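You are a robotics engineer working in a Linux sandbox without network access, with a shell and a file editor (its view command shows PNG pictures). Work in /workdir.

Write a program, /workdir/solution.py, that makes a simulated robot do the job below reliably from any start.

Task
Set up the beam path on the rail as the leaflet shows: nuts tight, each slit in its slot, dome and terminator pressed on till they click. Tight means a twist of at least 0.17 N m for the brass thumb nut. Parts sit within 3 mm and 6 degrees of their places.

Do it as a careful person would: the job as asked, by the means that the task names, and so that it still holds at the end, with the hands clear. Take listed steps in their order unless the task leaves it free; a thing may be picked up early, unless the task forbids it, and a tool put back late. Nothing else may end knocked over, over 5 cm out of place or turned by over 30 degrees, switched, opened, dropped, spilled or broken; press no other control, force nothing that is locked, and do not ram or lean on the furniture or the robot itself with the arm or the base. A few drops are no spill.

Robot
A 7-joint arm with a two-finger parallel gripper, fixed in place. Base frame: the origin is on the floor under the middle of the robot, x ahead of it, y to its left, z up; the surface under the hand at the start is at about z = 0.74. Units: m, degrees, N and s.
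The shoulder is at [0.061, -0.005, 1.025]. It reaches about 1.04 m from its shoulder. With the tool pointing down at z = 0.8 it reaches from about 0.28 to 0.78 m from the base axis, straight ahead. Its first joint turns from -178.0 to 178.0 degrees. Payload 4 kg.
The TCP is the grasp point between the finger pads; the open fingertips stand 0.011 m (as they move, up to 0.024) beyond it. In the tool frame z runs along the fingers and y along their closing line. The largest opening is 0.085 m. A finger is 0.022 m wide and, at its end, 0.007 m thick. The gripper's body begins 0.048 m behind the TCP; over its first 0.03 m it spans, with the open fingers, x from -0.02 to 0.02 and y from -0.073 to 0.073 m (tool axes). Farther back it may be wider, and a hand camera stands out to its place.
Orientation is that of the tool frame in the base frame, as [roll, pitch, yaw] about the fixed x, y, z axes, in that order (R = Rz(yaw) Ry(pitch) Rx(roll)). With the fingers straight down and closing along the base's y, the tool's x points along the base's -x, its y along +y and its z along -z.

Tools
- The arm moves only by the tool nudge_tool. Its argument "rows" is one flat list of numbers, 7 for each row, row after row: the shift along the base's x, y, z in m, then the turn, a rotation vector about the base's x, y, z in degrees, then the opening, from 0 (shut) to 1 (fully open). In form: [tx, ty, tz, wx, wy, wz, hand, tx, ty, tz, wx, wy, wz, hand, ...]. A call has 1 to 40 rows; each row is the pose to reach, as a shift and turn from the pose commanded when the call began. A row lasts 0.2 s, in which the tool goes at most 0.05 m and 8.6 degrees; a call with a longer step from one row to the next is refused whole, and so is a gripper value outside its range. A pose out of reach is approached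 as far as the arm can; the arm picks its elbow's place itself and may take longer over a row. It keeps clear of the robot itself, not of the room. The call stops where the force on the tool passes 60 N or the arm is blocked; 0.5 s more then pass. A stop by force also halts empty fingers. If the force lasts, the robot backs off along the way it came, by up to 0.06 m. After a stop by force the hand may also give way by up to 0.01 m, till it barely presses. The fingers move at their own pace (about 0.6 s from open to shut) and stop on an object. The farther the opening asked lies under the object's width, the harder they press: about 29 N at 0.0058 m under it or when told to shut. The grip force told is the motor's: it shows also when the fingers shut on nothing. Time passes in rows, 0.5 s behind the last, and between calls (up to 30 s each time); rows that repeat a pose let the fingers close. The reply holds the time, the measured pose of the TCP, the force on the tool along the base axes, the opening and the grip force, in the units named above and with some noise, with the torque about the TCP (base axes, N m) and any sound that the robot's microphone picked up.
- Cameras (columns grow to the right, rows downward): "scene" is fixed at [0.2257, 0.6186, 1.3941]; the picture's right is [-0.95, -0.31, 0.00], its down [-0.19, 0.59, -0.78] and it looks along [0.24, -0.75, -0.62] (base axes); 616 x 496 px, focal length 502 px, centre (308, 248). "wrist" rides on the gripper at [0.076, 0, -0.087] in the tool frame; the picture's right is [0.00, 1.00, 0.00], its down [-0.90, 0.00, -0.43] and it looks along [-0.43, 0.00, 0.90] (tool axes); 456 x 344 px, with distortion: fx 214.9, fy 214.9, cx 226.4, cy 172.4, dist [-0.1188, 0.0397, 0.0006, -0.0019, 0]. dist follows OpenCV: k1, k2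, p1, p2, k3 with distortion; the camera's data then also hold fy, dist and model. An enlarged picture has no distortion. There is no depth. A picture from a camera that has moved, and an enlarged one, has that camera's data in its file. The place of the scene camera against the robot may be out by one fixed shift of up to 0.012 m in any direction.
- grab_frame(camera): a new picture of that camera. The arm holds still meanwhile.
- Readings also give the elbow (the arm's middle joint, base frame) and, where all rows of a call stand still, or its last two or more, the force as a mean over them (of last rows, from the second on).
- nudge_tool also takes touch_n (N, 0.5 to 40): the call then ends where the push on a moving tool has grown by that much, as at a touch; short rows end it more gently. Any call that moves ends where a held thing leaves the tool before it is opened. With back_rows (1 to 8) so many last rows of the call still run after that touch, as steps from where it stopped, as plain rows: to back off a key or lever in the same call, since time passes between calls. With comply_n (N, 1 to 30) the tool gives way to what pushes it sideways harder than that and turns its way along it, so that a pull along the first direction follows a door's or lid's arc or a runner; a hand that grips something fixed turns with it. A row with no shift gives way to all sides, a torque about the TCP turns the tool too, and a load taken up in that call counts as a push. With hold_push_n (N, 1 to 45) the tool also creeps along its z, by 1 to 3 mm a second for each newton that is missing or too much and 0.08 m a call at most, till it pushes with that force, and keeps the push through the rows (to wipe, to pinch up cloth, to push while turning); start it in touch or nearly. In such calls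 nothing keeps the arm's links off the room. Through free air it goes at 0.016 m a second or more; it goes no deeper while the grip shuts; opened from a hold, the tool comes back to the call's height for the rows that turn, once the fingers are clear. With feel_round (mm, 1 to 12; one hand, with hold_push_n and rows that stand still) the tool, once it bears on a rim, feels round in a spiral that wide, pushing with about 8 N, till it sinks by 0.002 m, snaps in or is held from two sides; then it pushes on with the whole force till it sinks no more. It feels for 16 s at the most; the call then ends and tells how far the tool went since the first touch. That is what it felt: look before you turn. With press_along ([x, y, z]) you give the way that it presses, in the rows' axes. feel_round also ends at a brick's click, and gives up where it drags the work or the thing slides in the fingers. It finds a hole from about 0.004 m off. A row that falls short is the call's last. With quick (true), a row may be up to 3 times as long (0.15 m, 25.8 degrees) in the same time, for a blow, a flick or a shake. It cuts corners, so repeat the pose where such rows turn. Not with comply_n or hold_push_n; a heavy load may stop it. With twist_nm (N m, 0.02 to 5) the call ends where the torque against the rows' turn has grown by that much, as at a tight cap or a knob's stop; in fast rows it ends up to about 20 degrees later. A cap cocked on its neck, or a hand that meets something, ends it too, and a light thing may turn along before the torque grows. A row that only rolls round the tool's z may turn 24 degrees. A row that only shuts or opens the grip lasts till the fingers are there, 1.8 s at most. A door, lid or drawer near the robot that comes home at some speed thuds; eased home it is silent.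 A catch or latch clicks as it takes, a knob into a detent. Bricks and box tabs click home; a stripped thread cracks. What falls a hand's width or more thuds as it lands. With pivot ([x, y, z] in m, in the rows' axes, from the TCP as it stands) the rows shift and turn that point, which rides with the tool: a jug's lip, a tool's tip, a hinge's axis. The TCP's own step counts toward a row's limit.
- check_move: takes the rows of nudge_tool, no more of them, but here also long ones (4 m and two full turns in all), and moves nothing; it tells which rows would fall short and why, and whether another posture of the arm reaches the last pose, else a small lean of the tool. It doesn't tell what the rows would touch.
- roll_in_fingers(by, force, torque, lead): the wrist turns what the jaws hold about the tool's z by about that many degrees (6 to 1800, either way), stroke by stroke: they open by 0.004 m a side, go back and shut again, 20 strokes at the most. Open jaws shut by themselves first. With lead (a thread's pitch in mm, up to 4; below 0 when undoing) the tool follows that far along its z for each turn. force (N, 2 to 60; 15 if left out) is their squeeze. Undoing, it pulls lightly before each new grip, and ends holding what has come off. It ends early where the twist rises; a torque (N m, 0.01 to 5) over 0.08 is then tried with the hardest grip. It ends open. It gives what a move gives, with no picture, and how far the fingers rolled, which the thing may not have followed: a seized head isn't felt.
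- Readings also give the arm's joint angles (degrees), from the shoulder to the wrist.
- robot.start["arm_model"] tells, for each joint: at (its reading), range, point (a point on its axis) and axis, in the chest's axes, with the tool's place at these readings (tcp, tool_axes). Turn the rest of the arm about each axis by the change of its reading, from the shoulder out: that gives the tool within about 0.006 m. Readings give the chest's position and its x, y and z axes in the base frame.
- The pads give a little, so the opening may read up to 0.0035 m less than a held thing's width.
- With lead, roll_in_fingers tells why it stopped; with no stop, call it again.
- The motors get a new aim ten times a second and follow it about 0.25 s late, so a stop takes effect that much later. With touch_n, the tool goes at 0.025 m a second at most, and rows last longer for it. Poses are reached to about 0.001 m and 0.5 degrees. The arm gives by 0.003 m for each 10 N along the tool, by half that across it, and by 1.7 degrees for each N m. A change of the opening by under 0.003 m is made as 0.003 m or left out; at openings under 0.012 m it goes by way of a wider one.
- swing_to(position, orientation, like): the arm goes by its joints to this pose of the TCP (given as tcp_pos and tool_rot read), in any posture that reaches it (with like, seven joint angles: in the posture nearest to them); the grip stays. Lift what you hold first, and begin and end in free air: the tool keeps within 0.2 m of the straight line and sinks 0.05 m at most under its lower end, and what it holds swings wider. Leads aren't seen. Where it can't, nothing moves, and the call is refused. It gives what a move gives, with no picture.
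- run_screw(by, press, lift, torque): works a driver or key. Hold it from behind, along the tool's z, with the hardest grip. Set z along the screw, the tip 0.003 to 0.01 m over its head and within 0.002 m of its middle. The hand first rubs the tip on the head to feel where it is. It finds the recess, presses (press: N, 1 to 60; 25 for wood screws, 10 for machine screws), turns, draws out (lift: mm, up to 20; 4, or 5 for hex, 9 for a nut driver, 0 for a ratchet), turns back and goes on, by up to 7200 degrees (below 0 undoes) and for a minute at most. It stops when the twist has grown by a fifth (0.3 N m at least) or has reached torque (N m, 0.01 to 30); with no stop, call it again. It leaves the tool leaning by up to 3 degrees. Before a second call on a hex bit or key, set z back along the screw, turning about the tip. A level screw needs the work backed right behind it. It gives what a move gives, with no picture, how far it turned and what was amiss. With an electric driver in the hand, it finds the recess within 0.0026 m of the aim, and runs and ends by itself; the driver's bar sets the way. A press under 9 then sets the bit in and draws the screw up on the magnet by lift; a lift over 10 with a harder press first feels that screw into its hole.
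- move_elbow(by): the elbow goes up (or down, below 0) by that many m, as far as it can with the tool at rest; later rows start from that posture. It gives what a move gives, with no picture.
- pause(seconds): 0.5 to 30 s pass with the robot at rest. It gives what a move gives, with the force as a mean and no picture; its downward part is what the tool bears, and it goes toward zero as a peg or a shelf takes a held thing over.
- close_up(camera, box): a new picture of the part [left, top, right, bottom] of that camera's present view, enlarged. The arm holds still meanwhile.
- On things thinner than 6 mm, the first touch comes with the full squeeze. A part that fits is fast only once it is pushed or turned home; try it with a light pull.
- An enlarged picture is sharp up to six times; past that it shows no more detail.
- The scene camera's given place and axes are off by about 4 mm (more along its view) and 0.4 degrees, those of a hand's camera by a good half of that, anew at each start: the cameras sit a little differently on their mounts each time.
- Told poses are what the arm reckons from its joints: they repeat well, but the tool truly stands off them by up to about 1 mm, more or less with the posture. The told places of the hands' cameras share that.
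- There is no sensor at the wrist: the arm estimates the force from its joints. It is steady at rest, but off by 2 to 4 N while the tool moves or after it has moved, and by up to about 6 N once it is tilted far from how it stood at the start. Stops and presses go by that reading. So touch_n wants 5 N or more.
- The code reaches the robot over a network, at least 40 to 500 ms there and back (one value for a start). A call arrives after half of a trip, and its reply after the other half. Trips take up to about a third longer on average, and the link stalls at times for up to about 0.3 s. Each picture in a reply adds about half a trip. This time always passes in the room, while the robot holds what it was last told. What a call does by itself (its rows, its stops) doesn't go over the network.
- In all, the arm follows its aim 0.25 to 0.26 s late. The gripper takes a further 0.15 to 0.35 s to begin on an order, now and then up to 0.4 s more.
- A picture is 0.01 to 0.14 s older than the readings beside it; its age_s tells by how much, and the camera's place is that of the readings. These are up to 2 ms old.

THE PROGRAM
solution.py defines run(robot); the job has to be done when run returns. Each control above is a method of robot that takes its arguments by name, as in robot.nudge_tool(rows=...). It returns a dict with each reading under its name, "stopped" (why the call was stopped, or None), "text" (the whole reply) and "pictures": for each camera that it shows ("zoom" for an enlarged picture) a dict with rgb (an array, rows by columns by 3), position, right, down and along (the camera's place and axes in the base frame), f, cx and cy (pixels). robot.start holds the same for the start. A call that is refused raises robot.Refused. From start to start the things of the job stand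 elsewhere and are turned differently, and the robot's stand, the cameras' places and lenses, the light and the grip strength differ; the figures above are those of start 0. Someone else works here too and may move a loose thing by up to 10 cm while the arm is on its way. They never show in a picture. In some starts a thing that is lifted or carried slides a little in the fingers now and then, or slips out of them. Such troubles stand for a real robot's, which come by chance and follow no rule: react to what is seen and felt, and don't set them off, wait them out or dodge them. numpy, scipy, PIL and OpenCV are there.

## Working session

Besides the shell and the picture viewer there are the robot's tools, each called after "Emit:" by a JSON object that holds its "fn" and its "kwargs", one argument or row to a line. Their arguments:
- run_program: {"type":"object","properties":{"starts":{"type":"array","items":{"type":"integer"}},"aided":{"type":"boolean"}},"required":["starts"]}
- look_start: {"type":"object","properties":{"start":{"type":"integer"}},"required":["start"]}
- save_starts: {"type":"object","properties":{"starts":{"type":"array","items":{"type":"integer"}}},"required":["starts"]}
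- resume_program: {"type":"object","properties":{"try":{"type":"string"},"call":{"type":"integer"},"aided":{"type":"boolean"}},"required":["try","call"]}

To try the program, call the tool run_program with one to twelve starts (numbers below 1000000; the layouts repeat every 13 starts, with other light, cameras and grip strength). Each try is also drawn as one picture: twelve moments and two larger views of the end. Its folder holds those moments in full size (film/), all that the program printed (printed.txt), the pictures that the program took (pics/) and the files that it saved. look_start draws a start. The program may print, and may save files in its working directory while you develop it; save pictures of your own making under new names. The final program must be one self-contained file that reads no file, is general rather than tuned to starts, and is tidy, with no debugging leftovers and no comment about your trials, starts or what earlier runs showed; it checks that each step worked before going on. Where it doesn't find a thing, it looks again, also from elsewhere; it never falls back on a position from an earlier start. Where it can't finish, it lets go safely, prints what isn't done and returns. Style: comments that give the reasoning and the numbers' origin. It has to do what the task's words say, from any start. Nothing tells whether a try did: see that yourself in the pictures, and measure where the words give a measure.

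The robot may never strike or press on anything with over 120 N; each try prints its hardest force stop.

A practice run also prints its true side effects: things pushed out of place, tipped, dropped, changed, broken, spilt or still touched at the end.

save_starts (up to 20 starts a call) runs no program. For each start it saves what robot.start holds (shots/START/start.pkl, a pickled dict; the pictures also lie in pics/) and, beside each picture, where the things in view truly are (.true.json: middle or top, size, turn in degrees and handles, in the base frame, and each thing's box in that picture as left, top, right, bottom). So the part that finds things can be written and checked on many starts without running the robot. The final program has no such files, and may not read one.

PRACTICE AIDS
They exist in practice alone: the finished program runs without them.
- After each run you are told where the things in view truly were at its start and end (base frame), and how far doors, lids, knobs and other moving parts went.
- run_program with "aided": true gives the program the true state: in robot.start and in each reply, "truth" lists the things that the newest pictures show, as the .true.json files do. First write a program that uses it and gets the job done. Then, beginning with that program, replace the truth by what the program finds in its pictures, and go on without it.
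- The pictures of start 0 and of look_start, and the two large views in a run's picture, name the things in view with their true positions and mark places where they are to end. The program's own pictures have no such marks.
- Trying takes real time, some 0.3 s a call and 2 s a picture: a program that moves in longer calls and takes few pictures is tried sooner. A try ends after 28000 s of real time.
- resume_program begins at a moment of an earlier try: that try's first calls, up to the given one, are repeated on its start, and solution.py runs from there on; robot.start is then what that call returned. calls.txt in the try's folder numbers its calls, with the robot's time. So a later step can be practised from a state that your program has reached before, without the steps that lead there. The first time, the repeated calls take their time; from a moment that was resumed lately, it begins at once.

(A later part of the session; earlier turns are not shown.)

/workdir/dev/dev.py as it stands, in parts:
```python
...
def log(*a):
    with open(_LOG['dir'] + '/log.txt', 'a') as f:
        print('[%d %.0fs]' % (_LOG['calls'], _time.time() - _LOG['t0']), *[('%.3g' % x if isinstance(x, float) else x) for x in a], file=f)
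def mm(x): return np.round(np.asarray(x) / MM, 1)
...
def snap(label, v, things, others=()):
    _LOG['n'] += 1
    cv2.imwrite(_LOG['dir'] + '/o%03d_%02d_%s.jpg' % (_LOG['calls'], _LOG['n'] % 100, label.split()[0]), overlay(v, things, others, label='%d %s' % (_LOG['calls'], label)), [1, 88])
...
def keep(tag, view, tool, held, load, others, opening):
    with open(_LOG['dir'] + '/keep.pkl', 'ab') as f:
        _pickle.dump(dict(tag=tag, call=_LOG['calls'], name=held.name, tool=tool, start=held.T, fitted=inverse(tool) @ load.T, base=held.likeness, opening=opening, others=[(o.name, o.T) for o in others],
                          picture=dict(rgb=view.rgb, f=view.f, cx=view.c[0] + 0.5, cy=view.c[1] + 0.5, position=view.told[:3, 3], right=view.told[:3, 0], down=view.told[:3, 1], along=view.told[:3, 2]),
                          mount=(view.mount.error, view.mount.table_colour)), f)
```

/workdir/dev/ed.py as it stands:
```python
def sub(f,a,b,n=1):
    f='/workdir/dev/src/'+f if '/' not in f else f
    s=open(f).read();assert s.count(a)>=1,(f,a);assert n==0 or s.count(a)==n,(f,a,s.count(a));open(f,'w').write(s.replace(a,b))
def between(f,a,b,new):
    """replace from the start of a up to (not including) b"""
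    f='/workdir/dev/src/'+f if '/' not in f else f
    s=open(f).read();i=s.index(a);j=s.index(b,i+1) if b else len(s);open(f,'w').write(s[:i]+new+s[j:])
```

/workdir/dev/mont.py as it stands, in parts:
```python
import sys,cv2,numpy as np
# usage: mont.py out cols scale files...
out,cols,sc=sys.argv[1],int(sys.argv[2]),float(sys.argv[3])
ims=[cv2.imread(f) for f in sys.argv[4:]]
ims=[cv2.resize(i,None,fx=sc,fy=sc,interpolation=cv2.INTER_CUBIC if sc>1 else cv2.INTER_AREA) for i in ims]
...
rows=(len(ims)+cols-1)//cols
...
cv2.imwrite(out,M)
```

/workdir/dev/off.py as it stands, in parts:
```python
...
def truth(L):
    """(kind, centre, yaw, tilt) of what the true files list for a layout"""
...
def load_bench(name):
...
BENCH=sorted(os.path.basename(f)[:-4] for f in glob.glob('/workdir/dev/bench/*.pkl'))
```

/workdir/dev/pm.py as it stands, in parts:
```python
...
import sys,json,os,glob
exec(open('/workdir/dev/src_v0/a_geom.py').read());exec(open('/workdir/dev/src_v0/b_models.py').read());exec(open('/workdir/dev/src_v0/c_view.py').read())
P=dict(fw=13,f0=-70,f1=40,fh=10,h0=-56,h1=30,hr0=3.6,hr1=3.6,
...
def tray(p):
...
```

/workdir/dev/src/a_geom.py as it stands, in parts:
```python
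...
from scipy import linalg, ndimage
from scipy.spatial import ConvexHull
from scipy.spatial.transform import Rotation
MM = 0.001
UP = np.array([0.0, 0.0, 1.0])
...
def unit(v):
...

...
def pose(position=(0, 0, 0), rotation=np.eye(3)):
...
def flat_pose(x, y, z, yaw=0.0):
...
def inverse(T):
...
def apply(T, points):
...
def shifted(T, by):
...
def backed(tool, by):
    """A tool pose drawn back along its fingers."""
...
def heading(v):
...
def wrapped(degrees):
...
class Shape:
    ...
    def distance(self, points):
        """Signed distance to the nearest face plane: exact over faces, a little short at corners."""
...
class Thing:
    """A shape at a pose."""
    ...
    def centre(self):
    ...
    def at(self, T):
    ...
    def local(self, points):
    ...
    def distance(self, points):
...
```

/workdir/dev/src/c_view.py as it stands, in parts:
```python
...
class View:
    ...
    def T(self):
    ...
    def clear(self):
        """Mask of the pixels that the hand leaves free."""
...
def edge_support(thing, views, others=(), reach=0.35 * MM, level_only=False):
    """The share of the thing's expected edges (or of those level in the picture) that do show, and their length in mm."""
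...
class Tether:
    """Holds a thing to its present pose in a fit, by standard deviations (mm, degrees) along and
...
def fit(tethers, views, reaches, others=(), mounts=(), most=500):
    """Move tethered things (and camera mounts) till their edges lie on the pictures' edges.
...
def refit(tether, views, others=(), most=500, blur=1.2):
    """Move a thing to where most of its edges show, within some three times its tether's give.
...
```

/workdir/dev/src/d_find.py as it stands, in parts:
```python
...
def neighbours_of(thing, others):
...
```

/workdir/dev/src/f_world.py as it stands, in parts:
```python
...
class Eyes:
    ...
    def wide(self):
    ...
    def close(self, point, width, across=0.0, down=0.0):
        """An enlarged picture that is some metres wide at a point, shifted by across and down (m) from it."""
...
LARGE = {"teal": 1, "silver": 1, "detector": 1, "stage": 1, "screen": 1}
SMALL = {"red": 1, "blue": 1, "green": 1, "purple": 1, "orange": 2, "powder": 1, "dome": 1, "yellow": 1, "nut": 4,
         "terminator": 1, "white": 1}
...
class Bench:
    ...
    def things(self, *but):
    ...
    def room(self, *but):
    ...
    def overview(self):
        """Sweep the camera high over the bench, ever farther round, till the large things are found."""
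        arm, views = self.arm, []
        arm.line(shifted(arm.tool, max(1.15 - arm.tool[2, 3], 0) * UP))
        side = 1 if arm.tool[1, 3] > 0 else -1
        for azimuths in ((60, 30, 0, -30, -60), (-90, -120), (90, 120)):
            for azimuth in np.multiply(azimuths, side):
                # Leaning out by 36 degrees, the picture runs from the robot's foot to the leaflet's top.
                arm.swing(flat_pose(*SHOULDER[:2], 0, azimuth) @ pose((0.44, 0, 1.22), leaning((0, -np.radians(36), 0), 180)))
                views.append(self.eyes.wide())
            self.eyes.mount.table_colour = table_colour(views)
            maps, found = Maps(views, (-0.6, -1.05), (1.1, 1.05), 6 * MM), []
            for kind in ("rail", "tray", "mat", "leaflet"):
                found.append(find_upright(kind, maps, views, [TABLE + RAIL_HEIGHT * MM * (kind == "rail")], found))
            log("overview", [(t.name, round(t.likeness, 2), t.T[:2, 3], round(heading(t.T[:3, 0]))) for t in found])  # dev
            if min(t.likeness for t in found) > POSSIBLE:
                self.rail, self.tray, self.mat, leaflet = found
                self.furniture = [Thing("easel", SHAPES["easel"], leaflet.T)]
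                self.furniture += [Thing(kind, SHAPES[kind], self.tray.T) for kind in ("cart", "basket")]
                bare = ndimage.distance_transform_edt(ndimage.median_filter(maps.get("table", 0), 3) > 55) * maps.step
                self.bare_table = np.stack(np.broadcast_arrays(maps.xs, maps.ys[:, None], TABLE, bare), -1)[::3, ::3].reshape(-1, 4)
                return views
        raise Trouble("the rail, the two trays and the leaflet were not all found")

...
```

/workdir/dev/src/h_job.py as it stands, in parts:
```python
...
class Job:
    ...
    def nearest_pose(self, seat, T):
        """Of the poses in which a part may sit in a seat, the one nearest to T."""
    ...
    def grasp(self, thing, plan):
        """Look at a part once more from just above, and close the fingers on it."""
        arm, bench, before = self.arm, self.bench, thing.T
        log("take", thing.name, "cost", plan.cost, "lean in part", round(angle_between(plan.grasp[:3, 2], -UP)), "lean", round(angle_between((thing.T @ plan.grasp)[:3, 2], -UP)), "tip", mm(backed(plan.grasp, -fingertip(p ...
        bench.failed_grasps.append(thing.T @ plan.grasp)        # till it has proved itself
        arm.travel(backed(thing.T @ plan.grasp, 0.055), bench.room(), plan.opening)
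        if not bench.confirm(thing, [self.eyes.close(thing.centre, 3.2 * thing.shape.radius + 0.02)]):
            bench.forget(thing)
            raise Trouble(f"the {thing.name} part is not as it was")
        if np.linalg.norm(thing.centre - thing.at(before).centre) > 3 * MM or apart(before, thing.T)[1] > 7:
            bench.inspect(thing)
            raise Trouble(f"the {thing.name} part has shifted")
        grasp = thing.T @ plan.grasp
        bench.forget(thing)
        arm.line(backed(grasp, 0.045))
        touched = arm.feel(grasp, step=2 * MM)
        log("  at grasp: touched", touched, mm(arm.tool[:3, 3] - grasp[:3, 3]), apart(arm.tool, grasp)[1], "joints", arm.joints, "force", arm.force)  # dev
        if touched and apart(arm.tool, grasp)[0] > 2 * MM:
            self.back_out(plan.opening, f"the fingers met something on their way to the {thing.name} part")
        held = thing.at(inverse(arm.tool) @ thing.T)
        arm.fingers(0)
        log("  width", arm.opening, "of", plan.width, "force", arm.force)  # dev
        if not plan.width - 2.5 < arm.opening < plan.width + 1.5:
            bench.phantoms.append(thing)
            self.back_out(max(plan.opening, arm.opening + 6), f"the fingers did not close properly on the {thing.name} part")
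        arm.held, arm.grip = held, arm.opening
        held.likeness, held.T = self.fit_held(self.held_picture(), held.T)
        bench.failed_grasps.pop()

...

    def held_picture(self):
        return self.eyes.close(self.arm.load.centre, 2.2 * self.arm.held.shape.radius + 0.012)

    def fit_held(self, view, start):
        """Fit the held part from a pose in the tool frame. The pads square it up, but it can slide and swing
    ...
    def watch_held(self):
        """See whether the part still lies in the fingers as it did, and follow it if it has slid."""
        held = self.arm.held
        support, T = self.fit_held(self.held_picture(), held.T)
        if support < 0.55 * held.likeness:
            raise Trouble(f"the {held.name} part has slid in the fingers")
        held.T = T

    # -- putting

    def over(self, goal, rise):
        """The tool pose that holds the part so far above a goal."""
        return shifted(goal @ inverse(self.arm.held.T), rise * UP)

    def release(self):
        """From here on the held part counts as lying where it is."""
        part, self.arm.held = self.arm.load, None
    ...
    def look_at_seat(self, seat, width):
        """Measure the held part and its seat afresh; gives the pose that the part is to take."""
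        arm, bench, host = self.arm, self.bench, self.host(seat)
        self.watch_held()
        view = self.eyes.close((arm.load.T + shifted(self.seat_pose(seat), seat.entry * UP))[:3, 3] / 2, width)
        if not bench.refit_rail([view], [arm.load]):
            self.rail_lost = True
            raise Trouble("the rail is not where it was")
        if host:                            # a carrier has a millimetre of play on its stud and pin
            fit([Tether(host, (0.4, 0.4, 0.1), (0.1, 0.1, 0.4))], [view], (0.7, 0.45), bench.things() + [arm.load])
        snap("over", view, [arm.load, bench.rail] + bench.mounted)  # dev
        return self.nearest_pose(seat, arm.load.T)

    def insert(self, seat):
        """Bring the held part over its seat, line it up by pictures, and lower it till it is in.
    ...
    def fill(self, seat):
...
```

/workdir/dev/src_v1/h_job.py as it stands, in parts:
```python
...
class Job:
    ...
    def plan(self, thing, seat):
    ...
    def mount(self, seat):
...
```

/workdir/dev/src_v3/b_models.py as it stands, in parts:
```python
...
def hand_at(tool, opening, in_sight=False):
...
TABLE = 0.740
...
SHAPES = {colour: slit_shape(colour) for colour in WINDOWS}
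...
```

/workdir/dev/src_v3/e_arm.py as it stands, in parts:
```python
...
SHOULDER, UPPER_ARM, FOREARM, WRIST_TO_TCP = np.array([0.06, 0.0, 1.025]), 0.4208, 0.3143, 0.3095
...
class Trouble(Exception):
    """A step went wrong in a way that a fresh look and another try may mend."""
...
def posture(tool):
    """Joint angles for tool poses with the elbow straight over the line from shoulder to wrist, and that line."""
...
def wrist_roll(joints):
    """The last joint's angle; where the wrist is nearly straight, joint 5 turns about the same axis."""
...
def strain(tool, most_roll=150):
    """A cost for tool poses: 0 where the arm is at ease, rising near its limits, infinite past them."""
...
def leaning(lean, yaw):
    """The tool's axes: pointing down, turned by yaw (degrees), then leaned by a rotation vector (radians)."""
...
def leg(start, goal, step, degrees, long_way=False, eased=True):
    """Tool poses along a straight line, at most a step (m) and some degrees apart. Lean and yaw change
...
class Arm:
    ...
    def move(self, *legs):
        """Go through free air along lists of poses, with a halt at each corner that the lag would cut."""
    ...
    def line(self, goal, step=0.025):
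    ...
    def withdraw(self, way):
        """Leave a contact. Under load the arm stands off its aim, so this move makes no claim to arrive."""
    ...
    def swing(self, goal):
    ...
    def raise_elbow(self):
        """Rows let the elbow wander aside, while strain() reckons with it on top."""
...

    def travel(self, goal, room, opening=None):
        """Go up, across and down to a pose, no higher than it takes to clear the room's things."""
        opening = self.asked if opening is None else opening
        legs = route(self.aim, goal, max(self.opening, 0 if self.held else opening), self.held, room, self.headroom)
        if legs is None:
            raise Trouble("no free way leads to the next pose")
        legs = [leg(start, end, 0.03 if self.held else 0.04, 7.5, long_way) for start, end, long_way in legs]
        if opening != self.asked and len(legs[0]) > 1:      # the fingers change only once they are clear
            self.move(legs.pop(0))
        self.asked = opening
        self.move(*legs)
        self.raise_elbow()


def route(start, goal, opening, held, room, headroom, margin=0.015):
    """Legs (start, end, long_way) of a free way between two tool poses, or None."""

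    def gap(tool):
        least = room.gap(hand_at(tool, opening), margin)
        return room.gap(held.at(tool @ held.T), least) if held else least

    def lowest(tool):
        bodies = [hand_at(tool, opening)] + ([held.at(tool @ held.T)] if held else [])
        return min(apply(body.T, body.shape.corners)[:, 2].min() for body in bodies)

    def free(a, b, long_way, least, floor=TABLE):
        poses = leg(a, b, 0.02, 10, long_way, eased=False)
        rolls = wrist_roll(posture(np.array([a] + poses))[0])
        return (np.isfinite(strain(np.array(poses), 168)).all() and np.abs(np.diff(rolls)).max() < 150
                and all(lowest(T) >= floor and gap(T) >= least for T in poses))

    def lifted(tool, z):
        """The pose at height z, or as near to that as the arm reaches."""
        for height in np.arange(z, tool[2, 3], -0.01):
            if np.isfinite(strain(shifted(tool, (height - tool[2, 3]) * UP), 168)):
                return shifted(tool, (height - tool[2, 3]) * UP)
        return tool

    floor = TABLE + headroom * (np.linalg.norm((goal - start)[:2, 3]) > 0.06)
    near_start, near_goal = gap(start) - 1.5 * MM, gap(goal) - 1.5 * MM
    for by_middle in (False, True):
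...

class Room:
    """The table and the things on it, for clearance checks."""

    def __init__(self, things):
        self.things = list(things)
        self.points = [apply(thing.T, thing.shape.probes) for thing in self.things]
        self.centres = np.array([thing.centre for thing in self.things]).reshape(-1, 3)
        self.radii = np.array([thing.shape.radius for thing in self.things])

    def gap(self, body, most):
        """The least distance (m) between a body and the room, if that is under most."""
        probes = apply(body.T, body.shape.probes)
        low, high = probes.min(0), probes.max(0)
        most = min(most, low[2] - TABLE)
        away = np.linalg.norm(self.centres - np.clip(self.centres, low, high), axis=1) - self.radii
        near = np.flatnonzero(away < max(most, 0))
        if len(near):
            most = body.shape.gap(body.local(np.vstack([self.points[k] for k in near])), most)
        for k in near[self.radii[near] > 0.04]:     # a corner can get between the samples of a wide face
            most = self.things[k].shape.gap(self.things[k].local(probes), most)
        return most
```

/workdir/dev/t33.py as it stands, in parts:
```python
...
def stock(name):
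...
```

```bash
cd /workdir && cat > /tmp/e6.py <<'EOF'
exec(open('/workdir/dev/ed.py').read())
between('h_job.py','''    def held_picture(self):''','''    # -- putting''','''    def fit_held(self):
        """Measure how the part lies in the fingers; gives the share of its edges that bear this out. The pads square
        it up, but it can slide and swing between them, which shows in the edges that lie level in the picture."""
        arm, stayed, slid = self.arm, self.arm.load, self.arm.load
        view = self.eyes.close(stayed.centre, 2.2 * stayed.shape.radius + 0.02)
        pads, others = backed(arm.tool, -0.016), neighbours_of(stayed, self.bench.things())
        fit([Tether(stayed, (1, 0.8, 1), (1, 1.5, 1.5), pads)], [view], (1.0, 0.6, 0.4), others, most=300)
        refit(Tether(slid, (2, 0.7, 2), (0.8, 5, 1.2), pads), [view], others, 300)
        supports = {load: edge_support(load, [view], others, 0.4 * MM, level_only=True)[0] for load in (stayed, slid)}
        load = slid if supports[slid] > supports[stayed] + 0.07 else stayed        # one picture leaves some play along its rays
        log("  held", load.name, "support %.2f %.2f" % tuple(supports.values()), "SLID" * (load is slid), "change in tool", mm((load.centre - arm.load.centre) @ arm.tool[:3, :3]), Rotation.from_matrix(arm.tool[:3, :3].T @ load.T[:3, :3] @ arm.held.T[:3, :3].T).as_rotvec(degrees=True).round(1))  # dev
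        snap("held %s %.2f" % (load.name, supports[load]), view, [load], others); keep("held", view, arm.tool, arm.held, load, others, arm.opening)  # dev
        arm.held.T = inverse(arm.tool) @ load.T
        return supports[load]

''')
sub('h_job.py','''        held.likeness, held.T = self.fit_held(self.held_picture(), held.T)
''','''        held.likeness = self.fit_held()
''')
sub('h_job.py','''        self.watch_held()
''','''        if self.fit_held() < 0.55 * arm.held.likeness:
            raise Trouble(f"the {seat.kind} part has slid too far in the fingers")
''')
EOF
python3 /tmp/e6.py; grep -v "^\[.*\] \(found\|  candidates\)" runs/016_start27/log.txt | cut -c1-220 | head -70
```

```text
[11 33s] overview [('rail', 0.32, array([0.465, 0.526]), -41), ('tray', 0.45, array([0.614, 0.165]), 45), ('mat', 0.28, array([0.16 , 0.685]), 45), ('leaflet', 0.32, array([0.622, 0.546]), 33)]
[28 58s]   elbow 0.0203 [ 21.5  33.1 -16.9  72.   23.5  74.8  78.2]
[36 65s]   elbow 0.0175 [ 83.6  42.1 -16.5  55.5  22.3  75.3  80.6]
[57 89s] mount [ 1.4 -1.8  0.7] [-0.075  0.045  0.089]
[64 243s] STATE silver
[64 243s] take silver cost 0.957 lean in part 0 lean 0 tip [ 0.  0. 30.] 44 56
[66 249s] confirm silver was 0.47 now 0.434 moved [ 1.1 -0.2  0.1] 0.25
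[68 253s]   at grasp: touched False [-0.1  0.  -0.3] 0.273 joints [85.3 64.6 -5.4 43.4  5.3 72.5 45.6] force [0.8 0.6 0.2]
[69 255s]   width 44 of 44 force [0.3 0.9 1.1]
[70 256s]   held silver support 0.76 of 750 mm like 0.44 change in tool [-0.2  0.5  0.5] [-0.   0.1 -0. ]
[73 266s]   held silver support 0.79 of 750 mm like 0.42 change in tool [ 0.2 -0.3 -0.3] [ 0.1 -0.1 -0. ]
[74 267s] rail support 0.653 moved [ 0.5 -0.6  0.1] 0.121
[76 269s]   held silver support 0.76 of 744 mm like 0.40 change in tool [-0.5  0.2 -0.2] [-0.   0.1  0. ]
[77 270s] rail support 0.69 moved [-0.3  0.9  0.1] 0.148
[78 271s]   lined up [ 0.  -0.3 19.8] joints [58.9 63.2 -6.4 40.7  6.  76.4 75.4] force [ 1.5  1.7 -3.6]
[79 276s]   touched True off seat [0.5 0.3 1. ] force [-0.8  0.2 -0.5] 
[82 278s] rail support 0.659 moved [ 0.7 -0.8  0. ] 0.0678
[82 279s] confirm silver was 0.43 now 0.38 moved [-0.4  0.9 -0. ] 0.501
[82 279s]     sits? silver [-0.4  0.9 -0. ] 0.501
[82 279s]     sits? silver [-0.4  0.9 -0. ] 0.501
[82 279s]     sits? silver [-0.4  0.9 -0. ] 0.501
[82 279s] STATE stage
[82 279s] take stage cost 2.03 lean in part 0 lean 0 tip [ 0.  0. 11.] 47.4 59.4
[84 282s] confirm stage was 0.616 now 0.00749 moved [-0.1 -0.5  0.1] 2.7
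[84 282s] TROUBLE the stage part is not as it was
[84 282s] STATE stage
[84 282s] hunt stage [0.163 0.598 0.763]
[100 299s] confirm detector was 0.379 now 0.406 moved [ 0.5 -0.4 -0.4] 0.123
[100 299s] confirm screen was 0.522 now 0.521 moved [ 0.5 -0.4 -0.6] 0.541
[100 300s] STATE stage
[100 300s] take stage cost 2.03 lean in part 0 lean 0 tip [ 0.  0. 11.] 47.4 59.4
[103 307s] confirm stage was 0.605 now 0.579 moved [ 0.3 -0.5  0.2] 0.433
[105 310s]   at grasp: touched False [-0.5  0.3  0. ] 0.133 joints [ 89.   59.9  18.6  59.6 -18.4  63.3 -27.6] force [ 0.2  0.6 -0.2]
[106 311s]   width 46.7 of 47.4 force [0.3 0.5 0. ]
[107 312s]   held stage support 0.61 of 368 mm like 0.29 change in tool [ 0.4 -0.1 -0.5] [-0.   0.3  0. ]
[110 321s]   held stage support 0.55 of 369 mm like 0.35 change in tool [ 0.1 -0.2  0.1] [ 0.1 -0.   0. ]
[111 322s] rail support 0.664 moved [-0.3 -0.4 -0. ] 0.153
[113 325s]   held stage support 0.59 of 368 mm like 0.36 change in tool [ 0.   0.4 -0.5] [ 0. -0. -0.]
[114 325s] rail support 0.723 moved [0.  0.2 0.1] 0.106
[115 326s]   lined up [-0.6  0.6 19.9] joints [ 59.1  62.3  19.1  47.7 -17.9  72.5   4.7] force [ 1.1  1.1 -0.6]
[116 331s]   touched True off seat [-0.3  0.4  1.1] force [0.8 0.1 1.3] 
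[119 334s] rail support 0.752 moved [ 0.3 -0.1 -0. ] 0.0438
[119 334s] confirm stage was 0.43 now 0.619 moved [-0.4  0.8  0.3] 0.481
[119 334s]     sits? stage [-0.4  0.8  0.3] 0.481
[119 334s]     sits? stage [-0.4  0.8  0.3] 0.481
[119 334s]     sits? stage [-0.4  0.8  0.3] 0.481
[119 334s] STATE teal
[119 334s] take teal cost 3.21 lean in part 30 lean 30 tip [-0.2  0.  35.4] 44 56
[122 338s]   elbow 0.0157 [ 98.1  65.6  22.1  41.1   5.1  57.  -56.8]
[123 338s] confirm teal was 0.523 now 0.522 moved [ 1.5 -1.   0.1] 0.338
[125 342s]   at grasp: touched False [-0.1 -0.2 -0.1] 0.305 joints [ 95.2  71.2  21.4  36.9   4.4  54.7 -56.2] force [ 1.3 -0.3 -0.4]
[126 343s]   width 44 of 44 force [ 0.3  0.6 -0.8]
[127 344s]   held teal support 0.66 of 654 mm like 0.44 change in tool [0.2 0.5 0.1] [-0.1  0.  -0. ]
[130 355s]   held teal support 0.65 of 651 mm like 0.47 change in tool [-0.4  0.2 -0.1] [ 0.  -0.2 -0. ]
[131 356s] rail support 0.753 moved [-1.1  0.8  0.1] 0.0325
[133 358s]   held teal support 0.65 of 651 mm like 0.50 change in tool [ 0.1 -0.1 -0.3] [-0.   0.1  0. ]
[134 359s] rail support 0.72 moved [0.3 0.  0.2] 0.133
[135 360s]   lined up [-0.6 -0.4 19. ] joints [ 23.8  72.  -28.2  33.   -2.9  85.2 103.6] force [ 2.3  1.2 -2.1]
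[136 365s]   touched True off seat [0.3 0.2 1.2] force [ 2.   0.4 -0.5] 
[139 368s] rail support 0.736 moved [0.2 0.1 0.1] 0.0758
[139 368s] confirm teal was 0.43 now 0.362 moved [-0.1 -0.   1. ] 0.228
[139 368s]     sits? teal [-0.1 -0.   1. ] 0.228
[139 368s]     sits? teal [-0.1 -0.   1. ] 0.228
[139 368s]     sits? teal [-0.1 -0.   1. ] 0.228
[139 368s] STATE detector
[139 368s] take detector cost 2.86 lean in part 15 lean 15 tip [-0.7  0.  44.3] 46 58
[143 376s] confirm detector was 0.379 now 0.535 moved [-1.1 -0.3  0. ] 0.276
[145 380s]   at grasp: touched False [-0.   0.4 -0.1] 0.311 joints [  69.    69.9    7.7   30.5  -21.7   75.  -106.9] force [1.6 0.8 0.4]
[146 382s]   width 46 of 46 force [0.9 0.6 1.9]
[147 382s]   held detector support 0.66 of 242 mm like 0.57 change in tool [ 0.6  0.  -1. ] [-0.  -0.5 -0.2]
```

```bash
cd /workdir && grep "found stage" runs/016_start27/log.txt; grep -v "^\[.*\] \(found\|  candidates\)" runs/016_start27/log.txt | cut -c1-200 | sed -n '71,$p' | grep -v "held\|sits\|rail supp" | head -50; ls runs/016_start27/o08[0-9]* runs/016_start27/o10[0-3]*; python3 dev/mont.py pics/m.png 2 1 runs/016_start27/o084*confirm* runs/016_start27/o103*confirm*
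```

```text
[57 157s] found stage 0.616 [0.163 0.598 0.763] tilt 0
[100 300s] found stage 0.605 [0.151 0.626 0.762] tilt 0
[148 386s] TROUBLE no free way leads to the next pose
[150 399s]   parked at [-0.5  0.   1. ] [ 1.4  0.7 -1.4]
[153 402s] confirm detector was 0.43 now 0.52 moved [0.6 0.5 0.1] 0.384
[153 403s] take detector cost 0.957 lean in part 0 lean 0 tip [ 0.  0. 41.] 46 58
[155 404s] confirm detector was 0.43 now 0.594 moved [-0.4 -0.1  0.1] 0.148
[157 408s]   at grasp: touched False [ 0.4  0.1 -0.5] 0.286 joints [ 73.6  42.9   4.9  91.8  -5.2  45.4 -66.4] force [ 1.1  2.  -0.1]
[158 410s]   width 46 of 46 force [1.3 0.1 0.7]
[167 429s]   lined up [ 0.1 -0.5 18.9] joints [ 41.2  62.6  14.6  40.4 -12.8  78.2 -72.4] force [ 0.   1.3 -2.9]
[168 438s]   touched True off seat [-0.2  0.3  1.4] force [ 1.1  1.3 -0.5] 
[171 442s] confirm detector was 0.43 now 0.54 moved [-0.1  0.4  1.1] 0.282
[171 442s] STATE nut
[171 442s] take nut cost 2.29 lean in part 0 lean 2 tip [0. 0. 4.] 24.8 36.8
[173 446s] confirm nut was 0.718 now 0.665 moved [-0.4  0.2  0.1] 0.36
[175 450s]   at grasp: touched False [ 0.1  0.  -0.7] 0.144 joints [ 21.3  46.2  13.   92.3 -13.3  41.9 -48.4] force [0.3 0.5 1.5]
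[176 452s]   width 24.8 of 24.8 force [0.7 0.6 2.1]
[185 471s]   lined up [-0.3 -0.5 11.4] joints [ 63.7  53.8   2.8  66.   -1.3  58.5 -57.9] force [-0.4  1.9 -0.7]
[186 476s]   touched True off seat [-0.6 -0.3  6.2] force [0.8 1.1 0.5] 
[190 482s] confirm nut was 0.43 now 0.675 moved [-0.1  0.2  0. ] 0.665
[190 482s] STATE nut
[190 482s] take nut cost 2.31 lean in part 0 lean 5 tip [0. 0. 4.] 24.8 36.8
[192 486s] confirm nut was 0.692 now 0.573 moved [ 0.5  0.7 -0. ] 0.779
[194 490s]   at grasp: touched False [-0.1  0.1 -0.9] 0.219 joints [ -6.8  51.2 -14.5  81.9   8.   49.3  44.7] force [ 0.2  0.3 -0.2]
[195 491s]   width 24.8 of 24.8 force [0.5 0.3 0. ]
[204 509s]   lined up [ 0.1 -0.5 11.5] joints [ 40.4  55.5 -24.7  68.2  21.5  59.6  42.7] force [-0.3  1.7 -0.5]
[205 513s]   touched True off seat [ 0.1 -0.2  6.4] force [-0.3  2.4  1.2] 
[209 519s] confirm nut was 0.43 now 0.688 moved [ 0.  -0.  -0.2] 0.47
[209 519s] STATE nut
[209 519s] take nut cost 2.73 lean in part 0 lean 14 tip [0. 0. 6.] 24.8 36.8
[211 525s] confirm nut was 0.643 now 0.62 moved [-0.1  0.4 -0. ] 0.209
[213 528s]   at grasp: touched False [ 0.1  0.5 -0.4] 0.367 joints [ 47.1  42.2  20.7 108.9  -0.7  27.8 -76.6] force [-0.2  1.3  0.2]
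[214 530s]   width 24.8 of 24.8 force [-0.7  2.4  0.5]
[223 546s]   lined up [ 0.7 -0.8 11.5] joints [ 46.1  51.6   2.5  70.8   0.2  55.4 -41.1] force [-0.1  0.8 -0.5]
[224 550s]   touched True off seat [-0.1  0.   7.5] force [0.8 2.  0.8] 
[228 555s] confirm nut was 0.43 now 0.55 moved [-0.3  0.2  0.4] 0.297
[228 555s] STATE nut
[228 555s] take nut cost 7.65 lean in part 0 lean 57 tip [0. 0. 6.] 24.8 36.8
[228 556s] TROUBLE no free way leads to the next pose
[228 556s] STATE nut
[228 556s] take nut cost 9.65 lean in part 0 lean 57 tip [0. 0. 6.] 24.8 36.8
[228 556s] TROUBLE no free way leads to the next pose
[228 556s] STATE nut
[228 556s] take nut cost 11.7 lean in part 0 lean 57 tip [0. 0. 6.] 24.8 36.8
[228 557s] TROUBLE no free way leads to the next pose
[228 557s] STATE nut
[228 557s] take nut cost 13.7 lean in part 0 lean 57 tip [0. 0. 6.] 24.8 36.8
[228 557s] TROUBLE no free way leads to the next pose
[228 557s] STATE nut
[228 557s] take nut cost 15.7 lean in part 0 lean 57 tip [0. 0. 6.] 24.8 36.8
[228 558s] TROUBLE no free way leads to the next pose
[228 558s] STATE nut
runs/016_start27/o082_28_confirm.jpg
runs/016_start27/o084_29_confirm.jpg
runs/016_start27/o100_30_confirm.jpg
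runs/016_start27/o100_31_confirm.jpg
runs/016_start27/o100_32_found.jpg
runs/016_start27/o103_33_confirm.jpg
```

View /workdir/pics/m.png

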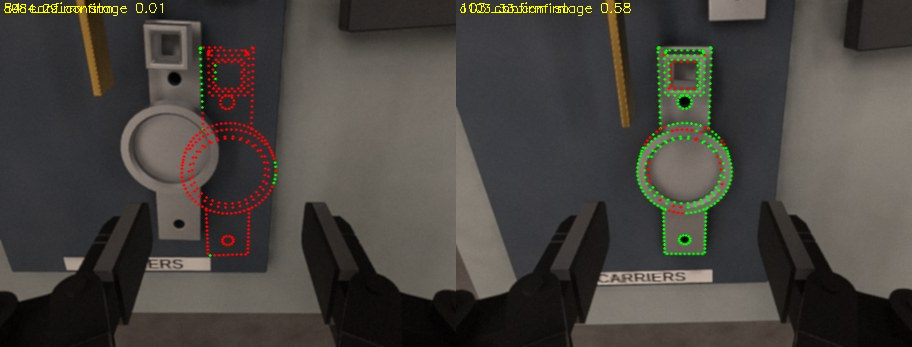

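```bash
cd /workdir && cat > dev/t36.py <<'EOF'
exec(open('/workdir/dev/off.py').read())
for L in range(13):
    n=[m for m in BENCH if m[:3]=='L%02d'%L][-1];_,V,W,fx=load_bench(n);s=pickle.load(open(f'/workdir/shots/{L}/start.pkl','rb'))
    p=np.array(s['tcp_pos']);az=lambda q:int(heading(np.array(q)-SHOULDER))
    print(L,'start',az(p),p,s['tool_rot'],'j7',s['joint angles'][6],[(t.name,az(t.centre),round(np.hypot(*t.centre[:2]),2)) for t in fx[:4]], 'easel in tray frame',(inverse(fx[1].T)@fx[3].T)[:2,3],int(wrapped(heading(fx[3].T[:3,0])-heading(fx[1].T[:3,0]))))
EOF
python3 dev/t36.py
```

```text
0 start -18 [ 0.474 -0.14   0.999] [-180.0, 0.0, 180.0] j7 -145.2 [('rail', -13, np.float64(0.59)), ('tray', -50, np.float64(0.65)), ('mat', 26, np.float64(0.55)), ('easel', -17, np.float64(0.91))] easel in tray frame [0.301 0.257] -17
1 start -15 [ 0.528 -0.13   1.008] [180.0, 0.1, -179.9] j7 -146.5 [('rail', 52, np.float64(0.69)), ('tray', 16, np.float64(0.64)), ('mat', 81, np.float64(0.7)), ('easel', 42, np.float64(0.95))] easel in tray frame [0.277 0.268] -12
2 start -80 [ 0.132 -0.44   1.057] [-180.0, 0.0, -179.9] j7 -98.7 [('rail', -13, np.float64(0.52)), ('tray', -54, np.float64(0.62)), ('mat', 30, np.float64(0.51)), ('easel', -13, np.float64(0.8))] easel in tray frame [0.262 0.325] -11
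3 start -61 [ 0.262 -0.377  1.075] [-180.0, 0.0, -179.9] j7 -118.0 [('rail', -18, np.float64(0.58)), ('tray', -53, np.float64(0.69)), ('mat', 21, np.float64(0.54)), ('easel', -14, np.float64(0.94))] easel in tray frame [0.337 0.294] 4
4 start -67 [ 0.207 -0.365  1.   ] [-180.0, 0.0, 180.0] j7 -111.8 [('rail', -5, np.float64(0.6)), ('tray', -43, np.float64(0.65)), ('mat', 28, np.float64(0.63)), ('easel', -9, np.float64(0.92))] easel in tray frame [0.284 0.276] 2
5 start -3 [ 0.48  -0.028  1.091] [179.9, 0.1, -180.0] j7 152.6 [('rail', -22, np.float64(0.57)), ('tray', -53, np.float64(0.69)), ('mat', 20, np.float64(0.53)), ('easel', 14, np.float64(0.6))] easel in tray frame [0.264 0.651] 179
6 start -43 [ 0.359 -0.288  1.06 ] [179.9, 0.2, -180.0] j7 -135.0 [('rail', -17, np.float64(0.58)), ('tray', -53, np.float64(0.69)), ('mat', 21, np.float64(0.53)), ('easel', -21, np.float64(0.92))] easel in tray frame [0.288 0.199] 5
7 start 1 [0.479 0.008 1.043] [180.0, 0.1, 179.9] j7 135.1 [('rail', 48, np.float64(0.63)), ('tray', 9, np.float64(0.62)), ('mat', 81, np.float64(0.64)), ('easel', 49, np.float64(0.44))] easel in tray frame [0.067 0.365] -177
8 start -62 [ 0.257 -0.382  1.054] [-179.9, 0.0, -179.9] j7 -116.8 [('rail', -10, np.float64(0.69)), ('tray', -43, np.float64(0.72)), ('mat', 23, np.float64(0.64)), ('easel', 10, np.float64(0.65))] easel in tray frame [0.218 0.566] 175
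9 start -23 [ 0.491 -0.19   1.005] [180.0, 0.1, 180.0] j7 -140.8 [('rail', -19, np.float64(0.57)), ('tray', -53, np.float64(0.69)), ('mat', 21, np.float64(0.55)), ('easel', -25, np.float64(0.67))] easel in tray frame [0.29  0.275] -171
10 start -78 [ 0.151 -0.435  1.079] [-179.9, 0.0, 180.0] j7 -94.5 [('rail', -14, np.float64(0.52)), ('tray', -54, np.float64(0.62)), ('mat', 29, np.float64(0.52)), ('easel', -9, np.float64(0.47))] easel in tray frame [0.187 0.39 ] 173
11 start -66 [ 0.234 -0.396  1.077] [-179.9, 0.0, -180.0] j7 -112.7 [('rail', -19, np.float64(0.55)), ('tray', -56, np.float64(0.66)), ('mat', 24, np.float64(0.51)), ('easel', -24, np.float64(0.5))] easel in tray frame [0.19  0.319] 174
12 start -56 [ 0.292 -0.356  1.064] [-179.9, 0.1, -179.8] j7 -122.6 [('rail', -23, np.float64(0.46)), ('tray', -60, np.float64(0.63)), ('mat', 26, np.float64(0.44)), ('easel', 10, np.float64(0.31))] easel in tray frame [-0.165  0.573] -2
```

```bash
cd /workdir && cat > /tmp/e7.py <<'EOF'
exec(open('/workdir/dev/ed.py').read())
sub('a_geom.py','''from scipy.spatial import ConvexHull''','''from scipy.sparse.csgraph import dijkstra
from scipy.spatial import ConvexHull''')
between('e_arm.py','''    def travel(self''','''class Room''','''    def travel(self, goal, room, opening=None):
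        """Go up, across and down to a pose."""
        opening = self.asked if opening is None else opening
        for margin in (0.015, 0.006):
            legs = route(self.aim, goal, max(self.opening, 0 if self.held else opening), self.held, room, self.headroom, margin)
            if legs:
                break
        else:
            raise Trouble("no free way leads to the next pose")
        legs = [leg(start, end, 0.03 if self.held else 0.04, 7.5, long_way) for start, end, long_way in legs]
        if opening != self.asked and len(legs) > 1:         # the fingers change only once they are clear
            self.move(legs.pop(0))
        self.asked = opening
        self.move(*legs)
        self.raise_elbow()


def route(start, goal, opening, held, room, headroom, margin):
    """Legs (start, end, long_way) of a short free way between two tool poses, or None.

    The way is sought over stops above both ends, and stops drawn in to where the arm is at ease. Legs count as
    free till the best way uses them, so that only a few have to be checked.
    """

    def bodies(tool):
        return [hand_at(tool, opening)] + ([held.at(tool @ held.T)] if held else [])

    def gap(tool):
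        return min(room.gap(body, margin) for body in bodies(tool))

    def lowest(tool):
        return min(apply(body.T, body.shape.corners)[:, 2].min() for body in bodies(tool))

    @functools.cache
    def free(a, b):
        """Which way round the hand can turn on a leg, or None. Only straight up from an end may it pass closer than the margin."""
        least = min(gap(stops[a]), gap(stops[b]), margin + 1.5 * MM) - 1.5 * MM if across[a, b] < 0.004 and spin[a, b] < 2 else margin
        for long_way in (False, True):
            poses = np.array([stops[a]] + leg(stops[a], stops[b], 0.02, 10, long_way, eased=False))
            reached = np.isfinite(strain(poses, 168))
            if (reached[reached.argmax() * (a == 0):].all() and np.abs(np.diff(wrist_roll(posture(poses)[0]))).max() < 150
                    and all(gap(T) >= least for T in poses[1:])):
                return long_way
        return None

    stops, floor = [], TABLE + headroom * (np.linalg.norm((goal - start)[:2, 3]) > 0.06)
    for end in (start, goal):
        stops += [shifted(end, rise * UP) for rise in (0.02, 0.04, 0.065, 0.09, 0.12, 0.16, 0.21, 0.27, max(floor - lowest(end), 0.01))]
    for place in (start[:3, 3], goal[:3, 3], (start + goal)[:3, 3] / 2):
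        out = unit(place * [1, 1, 0])
        stops += [pose(out * radius + (floor + rise) * UP, leaning((0, 0, 0), heading(out) + 180 + yaw))
                  for radius in (0.42, 0.6) for rise in (0.07, 0.15, 0.25) for yaw in (-60, 60)]
    stops = np.array([start, goal] + [T for T in stops if np.isfinite(strain(T, 168)) and gap(T) >= margin])
    way = stops[:, None, :3, 3] - stops[:, :3, 3]
    across, low = np.hypot(way[..., 0], way[..., 1]), np.maximum(floor - np.array([lowest(T) for T in stops]), 0)
    spin = np.degrees(np.arccos(np.clip((np.einsum("aij,bij->ab", stops[:, :3, :3], stops[:, :3, :3]) - 1) / 2, -1, 1)))
    # In seconds; going across under the headroom costs far more than rising to it.
    cost = 0.8 + np.maximum(np.linalg.norm(way, axis=-1) / 0.13, spin / 25) + 3000 * across * np.maximum(low, low[:, None])
    for _ in range(150):
        total, before = dijkstra(cost, indices=0, return_predecessors=True)
        if np.isinf(total[1]):
            break
        path = [1]
        while path[0]:
            path.insert(0, before[path[0]])
        blocked = next((pair for pair in zip(path, path[1:]) if free(*pair) is None), None)
        if blocked is None:
            return [(stops[a], stops[b], free(a, b)) for a, b in zip(path, path[1:])]
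        cost[blocked] = np.inf
    return None


''')
between('f_world.py','''        arm, views = self.arm, []
        arm.line(shifted''','''            self.eyes.mount.table_colour =''','''        arm, views = self.arm, []
        arm.line(shifted(arm.tool, max(1.15 - arm.tool[2, 3], 0) * UP))
        for widest in (90, 105):
            here = heading(arm.tool[:3, 3] - SHOULDER)
            azimuths = np.arange(widest, -widest - 1, -30) * math.copysign(1, here)
            # A swing has to stay near the straight line, so the way to the sweep's nearer end may take two.
            for azimuth in np.r_[[(here + azimuths[0]) / 2] * int(abs(here - azimuths[0]) > 45), azimuths]:
                # Leaning out by 36 degrees, the picture runs from the robot's foot to the leaflet's top.
                arm.swing(flat_pose(*SHOULDER[:2], 0, azimuth) @ pose((0.44, 0, 1.22), leaning((0, -np.radians(36), 0), 180)))
                views += [self.eyes.wide()] if azimuth in azimuths else []
''')
sub('f_world.py','''Sweep the camera high over the bench, ever farther round, till the large things are found.''','''Sweep the camera high over the bench and find the large things; if one is missed, sweep back between the first stops.''')
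EOF
python3 /tmp/e7.py; cat > dev/dry.py <<'EOF'
# dry run of the planning on a perfect robot
__name__='x';exec(open('/workdir/dev/t33.py').read())
import types
snap=keep=save_state=lambda *a:None
OUT=[];log=lambda *a:OUT.append(' '.join(('%.3g'%x if isinstance(x,float) else str(x)) for x in a))
def layout(L):
    ns=[m for m in BENCH if m[:3]=='L%02d'%L];_,V,W,fx=load_bench(ns[-1]);s=stock(ns[-1])
    if not W:
        for k,c,yaw,tilt in truth(L):
            if k in LARGE: s.append(Thing(k,SHAPES[k],flat_pose(*c,yaw)@pose(-SHAPES[k].centre)));s[-1].likeness=.6
        fx[3].T=fx[1].T@flat_pose(.28,.28,0,0)
    return fx,s
class Fake:
    class Refused(Exception): pass
    def __init__(s,L): s.start=pickle.load(open(f'/workdir/shots/{L}/start.pkl','rb'))
def dry(L,verbose=False):
    job=Job(Fake(L));b=job.bench;arm=job.arm;fx,b.loose=layout(L);b.rail,b.tray,b.mat=fx[:3];b.furniture=fx[3:]
    g=np.array([apply(b.tray.T,(x,y,0)) for x in np.arange(-.16,.3,.018) for y in np.arange(-.25,1,.018)]);d=np.min([t.distance(g+.004*UP) for t in b.room().things],0)
    q=b.tray.local(g);b.bare_table=np.c_[g,np.minimum.reduce([d,q[:,0]+.16,.3-q[:,0],q[:,1]+.25,1-q[:,1]])]
    S=dict(rows=0,route=0.,low=1.,legs=0)
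    def follow(poses,openings=None,**o):
        arm.tool=arm.aim=poses[-1];arm.opening=max(arm.asked,arm.grip if arm.held else 0);arm.joints=posture(arm.tool)[0];S['rows']+=len(poses);return False
    arm.follow=follow;arm.raise_elbow=lambda:None;job.eyes.close=lambda *a:None;b.confirm=lambda *a:True;b.refit_rail=lambda *a:True;job.fit_held=lambda:1.
    b.inspect=lambda *a,**k:OUT.append('INSPECT');job.look_at_seat=lambda seat,w:job.nearest_pose(seat,arm.load.T)
    g0=job.grasp
    def grasp(thing,plan):
        def fingers(o): arm.asked=o;arm.opening=max(o,plan.width)
        arm.fingers=fingers;g0(thing,plan)
    job.grasp=grasp;job.press_held=lambda seat:True
    def screw(seat):
        nut=job.release();nut.T=job.nearest_pose(seat,nut.T);arm.fingers(32);arm.withdraw(.05*UP);return nut,True
    job.screw_down=screw
    global route
    def timed(*a):
        t=time.time();r=route0(*a);S['route']=max(S['route'],time.time()-t)
        if r is None: OUT.append('NOROUTE margin %g'%a[-1])
        else:
            S['legs']=max(S['legs'],len(r))
            for x,y,_ in r:
                if np.linalg.norm((x-y)[:2,3])>.06:
                    S['low']=min(S['low'],*[apply(t.T,t.shape.corners)[:,2].min()-TABLE for T in(x,y) for t in [hand_at(T,a[2])]+([a[3].at(T@a[3].T)] if a[3] else [])])
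        return r
    route=timed;t0=time.time();OUT.clear()
    try:
        for seat in job.seats: job.fill(seat)
    except Stuck as e: OUT.append('STUCK '+str(e))
    takes=[o.split() for o in OUT if o.startswith('take')]
    print(L,'%.0fs'%(time.time()-t0),S,'takes',len(takes),[f'{t[1]}:{t[3]}/{t[9]}' for t in takes if float(t[3])>5 or sum(u[1]==t[1] for u in takes)>{**LARGE,**SMALL}[t[1]]],[o for o in OUT if o[:4] in('TROU','STUC','NORO','INSP')][:6],flush=True)
    if verbose: print('\n'.join(OUT))
route0=route
for L in sys.argv[1].split(','): dry(int(L),len(sys.argv)>2)
EOF
export OMP_NUM_THREADS=1 OPENBLAS_NUM_THREADS=1; (python3 dev/t32.py 0 > /tmp/o0.txt 2>&1 & python3 dev/t32.py 1 > /tmp/o1.txt 2>&1; wait); cat /tmp/o0.txt /tmp/o1.txt | sort | cut -c1-150 | grep -v "missing \[\] low \[\] \[\]"
```

```text
L00_010_start0 10+24s missing [] low [('silver', 0.46), ('screen', 0.43)] ['BAD stage d2.3 dt0 like 0.61', 'BAD teal d2.3 dt1 like 0.55', 'BAD detecto
L00_017_start39 7+15s missing [] low [('screen', 0.39)] []
L01_005_start1 0+17s missing [] low [('terminator', 0.43)] []
L01_016_start27 26+19s missing [] low [('detector', 0.39), ('terminator', 0.44)] []
L02_006_start2 0+12s missing [] low [('orange', 0.38)] []
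L02_016_start28 7+17s missing ['nut'] low [('screen', 0.46)] []
L02_017_start41 7+14s missing [] low [('screen', 0.4)] []
L03_006_start3 0+15s missing [] low [('nut', 0.22)] []
L03_016_start29 8+14s missing [] low [('screen', 0.37)] ['BAD screen d2.2 dt1 like 0.37']
L03_017_start42 8+14s missing [] low [('screen', 0.37)] []
L04_006_start4 0+13s missing [] low [('powder', 0.38)] []
L04_016_start30 8+20s missing [] low [('silver', 0.45), ('screen', 0.37), ('powder', 0.38), ('terminator', 0.43)] ['BAD powder d4.0 dt2 like 0.38']
L04_017_start43 8+15s missing [] low [('screen', 0.36), ('powder', 0.38)] []
L06_017_start45 8+14s missing [] low [('stage', 0.38), ('screen', 0.3)] []
L07_005_start7 0+12s missing [] low [('dome', 0.38)] []
```

```bash
cd /workdir && export OMP_NUM_THREADS=1 OPENBLAS_NUM_THREADS=1; (python3 dev/dry.py 0,2,4,6,8,10,12 > /tmp/o0.txt 2>&1 & python3 dev/dry.py 1,3,5,7,9,11 > /tmp/o1.txt 2>&1; wait); cat /tmp/o0.txt /tmp/o1.txt | sed 's/np.float64//g' | cut -c1-600
```

```text
0 8s {'rows': 2395, 'route': 0.06897091865539551, 'low': (0.08499999999999996), 'legs': 3} takes 21 ['red:10.2/15', 'red:8.25/45'] []
2 8s {'rows': 2355, 'route': 0.08035063743591309, 'low': (0.08499999999999996), 'legs': 3} takes 20 ['terminator:6.27/30'] []
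Trying again: no free way leads to the next pose.
Trying again: no free way leads to the next pose.
Trying again: no free way leads to the next pose.
Trying again: no free way leads to the next pose.
Trying again: no free way leads to the next pose.
Trying again: no free way leads to the next pose.
Trying again: no free way leads to the next pose.
Trying again: no free way leads to the next pose.
Trying again: no free way leads to the next pose.
Trying again: no free way leads to the next pose.
Trying again: no free way leads to the next pose.
Trying again: no free way leads to the next pose.
Trying again: no free way leads to the next pose.
Trying again: no free way leads to the next pose.
4 10s {'rows': 749, 'route': 0.34142470359802246, 'low': (0.08499999999999996), 'legs': 3} takes 20 ['nut:2.29/1', 'nut:6.03/54', 'nut:7.95/56', 'nut:9.95/56', 'nut:12/56', 'nut:14/56', 'nut:16/56', 'nut:18/56', 'nut:20/56', 'nut:22/56', 'nut:24/56', 'nut:26/56', 'nut:28/56', 'nut:30/56', 'nut:32/56', 'nut:34/56'] ['NOROUTE margin 0.015', 'NOROUTE margin 0.006', 'TROUBLE no free way leads to the next pose', 'NOROUTE margin 0.015', 'NOROUTE margin 0.006', 'TROUBLE no free way leads to the next pose']
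Trying again: there is no way to take the purple part.
Trying again: there is no way to take the purple part.
Trying again: there is no way to take the purple part.
Trying again: there is no way to take the purple part.
Trying again: there is no way to take the purple part.
Trying again: there is no way to take the purple part.
Trying again: there is no way to take the purple part.
Trying again: there is no way to take the purple part.
Trying again: there is no way to take the purple part.
Trying again: there is no way to take the purple part.
Trying again: there is no way to take the purple part.
Trying again: there is no way to take the purple part.
Trying again: there is no way to take the purple part.
6 49s {'rows': 1867, 'route': 0.10337400436401367, 'low': (0.08499999999999996), 'legs': 3} takes 16 ['nut:2.29/1', 'nut:2.29/2', 'nut:2.35/1', 'nut:10.6/45', 'nut:2.29/0'] ['INSPECT', 'TROUBLE there is no way to take the purple part', 'INSPECT', 'TROUBLE there is no way to take the purple part', 'INSPECT', 'TROUBLE there is no way to take the purple part']
Trying again: there is no way to take the green part.
Trying again: there is no way to take the green part.
Trying again: there is no way to take the green part.
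Trying again: there is no way to take the green part.
Trying again: there is no way to take the green part.
Trying again: there is no way to take the green part.
Trying again: there is no way to take the green part.
Trying again: there is no way to take the green part.
Trying again: there is no way to take the green part.
Trying again: there is no way to take the green part.
Trying again: there is no way to take the green part.
Trying again: there is no way to take the green part.
Trying again: there is no way to take the green part.
Trying again: there is no way to take the green part.
8 10s {'rows': 1489, 'route': 0.07165312767028809, 'low': (0.08499999999999996), 'legs': 3} takes 12 ['nut:5.32/53', 'blue:5.21/29'] ['INSPECT', 'TROUBLE there is no way to take the green part', 'INSPECT', 'TROUBLE there is no way to take the green part', 'INSPECT', 'TROUBLE there is no way to take the green part']
10 17s {'rows': 2835, 'route': 0.6169342994689941, 'low': (0.08499999999999996), 'legs': 3} takes 23 ['nut:2.29/1', 'nut:2.89/1', 'nut:3.72/1', 'nut:7.18/13', 'nut:4.82/45', 'orange:1.09/1', 'green:10.1/5', 'green:8.13/41', 'orange:8.15/4', 'orange:6.88/45', 'terminator:9.33/60'] ['NOROUTE margin 0.015']
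12 11s {'rows': 2819, 'route': 0.0857231616973877, 'low': (0.08499999999999996), 'legs': 3} takes 23 ['nut:6.52/57', 'orange:1.09/0', 'red:10.7/5', 'red:10/26', 'orange:8.2/1', 'purple:7.58/40', 'orange:7.38/45', 'terminator:10.9/1', 'terminator:7.6/30'] []
Trying again: no free way leads to the next pose.
Trying again: there is no way to take the terminator part.
Trying again: there is no way to take the terminator part.
Trying again: there is no way to take the terminator part.
Trying again: there is no way to take the terminator part.
Trying again: there is no way to take the terminator part.
Trying again: there is no way to take the terminator part.
Trying again: there is no way to take the terminator part.
Trying again: there is no way to take the terminator part.
Trying again: there is no way to take the terminator part.
Trying again: there is no way to take the terminator part.
Trying again: there is no way to take the terminator part.
Trying again: there is no way to take the terminator part.
Trying again: there is no way to take the terminator part.
Trying again: there is no way to take the terminator part.
1 119s {'rows': 2619, 'route': 0.5192432403564453, 'low': (0.03180855153620954), 'legs': 4} takes 22 ['detector:2.81/15', 'detector:0.957/0', 'nut:7.65/57', 'orange:1.6/16', 'green:17.6/11', 'green:7.29/41', 'orange:7.07/1', 'orange:7.56/45'] ['NOROUTE margin 0.015', 'NOROUTE margin 0.006', 'TROUBLE no free way leads to the next pose', 'INSPECT', 'TROUBLE there is no way to take the terminator part', 'INSPECT']
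Trying again: no free way leads to the next pose.
Trying again: no free way leads to the next pose.
Trying again: no free way leads to the next pose.
Trying again: no free way leads to the next pose.
Trying again: no free way leads to the next pose.
Trying again: no free way leads to the next pose.
Trying again: no free way leads to the next pose.
Trying again: no free way leads to the next pose.
Trying again: no free way leads to the next pose.
Trying again: no free way leads to the next pose.
Trying again: no free way leads to the next pose.
Trying again: no free way leads to the next pose.
Trying again: no free way leads to the next pose.
3 21s {'rows': 2728, 'route': 0.40178513526916504, 'low': (0.08499999999999985), 'legs': 3} takes 29 ['nut:2.29/1', 'nut:2.34/2', 'nut:5.32/17', 'nut:2.29/0', 'nut:7.33/20', 'nut:2.29/0', 'white:9.44/6', 'white:10.1/41', 'white:10.1/41', 'white:10.1/41', 'white:10.1/41', 'white:10.1/41', 'white:10.1/41', 'white:10.1/41', 'white:10.1/41', 'white:10.1/41', 'white:10.1/41', 'white:10.1/41', 'white:10.1/41', 'white:10.1/41'] ['NOROUTE margin 0.015', 'NOROUTE margin 0.006', 'TROUBLE no free way leads to the next pose', 'NOROUTE margin 0.015', 'NOROUTE margin 0.006', 'TROUBLE no free way leads to th
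Trying again: there is no way to take the terminator part.
Trying again: there is no way to take the terminator part.
Trying again: there is no way to take the terminator part.
Trying again: there is no way to take the terminator part.
Trying again: there is no way to take the terminator part.
Trying again: there is no way to take the terminator part.
Trying again: there is no way to take the terminator part.
Trying again: there is no way to take the terminator part.
Trying again: there is no way to take the terminator part.
Trying again: there is no way to take the terminator part.
Trying again: there is no way to take the terminator part.
Trying again: there is no way to take the terminator part.
Trying again: there is no way to take the terminator part.
Trying again: there is no way to take the terminator part.
5 175s {'rows': 2284, 'route': 0.050757646560668945, 'low': (0.08499999999999996), 'legs': 3} takes 20 ['nut:2.29/2', 'nut:2.36/2', 'nut:2.63/10', 'nut:5.91/7', 'nut:2.3/0'] ['INSPECT', 'TROUBLE there is no way to take the terminator part', 'INSPECT', 'TROUBLE there is no way to take the terminator part', 'INSPECT', 'TROUBLE there is no way to take the terminator part']
7 9s {'rows': 2551, 'route': 0.07526350021362305, 'low': (0.08499999999999996), 'legs': 3} takes 21 ['yellow:10.3/4', 'yellow:7.82/41', 'orange:7.1/45', 'terminator:7.85/46'] []
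9 8s {'rows': 2581, 'route': 0.10014176368713379, 'low': (0.08499999999999996), 'legs': 3} takes 22 ['nut:2.29/2', 'nut:2.69/14', 'nut:9.87/18', 'nut:2.29/0', 'nut:9.76/9', 'nut:2.29/0', 'blue:8.54/8', 'dome:8.2/30', 'terminator:8.95/30'] []
11 6s {'rows': 2339, 'route': 0.1508481502532959, 'low': (0.08499999999999996), 'legs': 3} takes 20 ['terminator:7.2/59'] []
```

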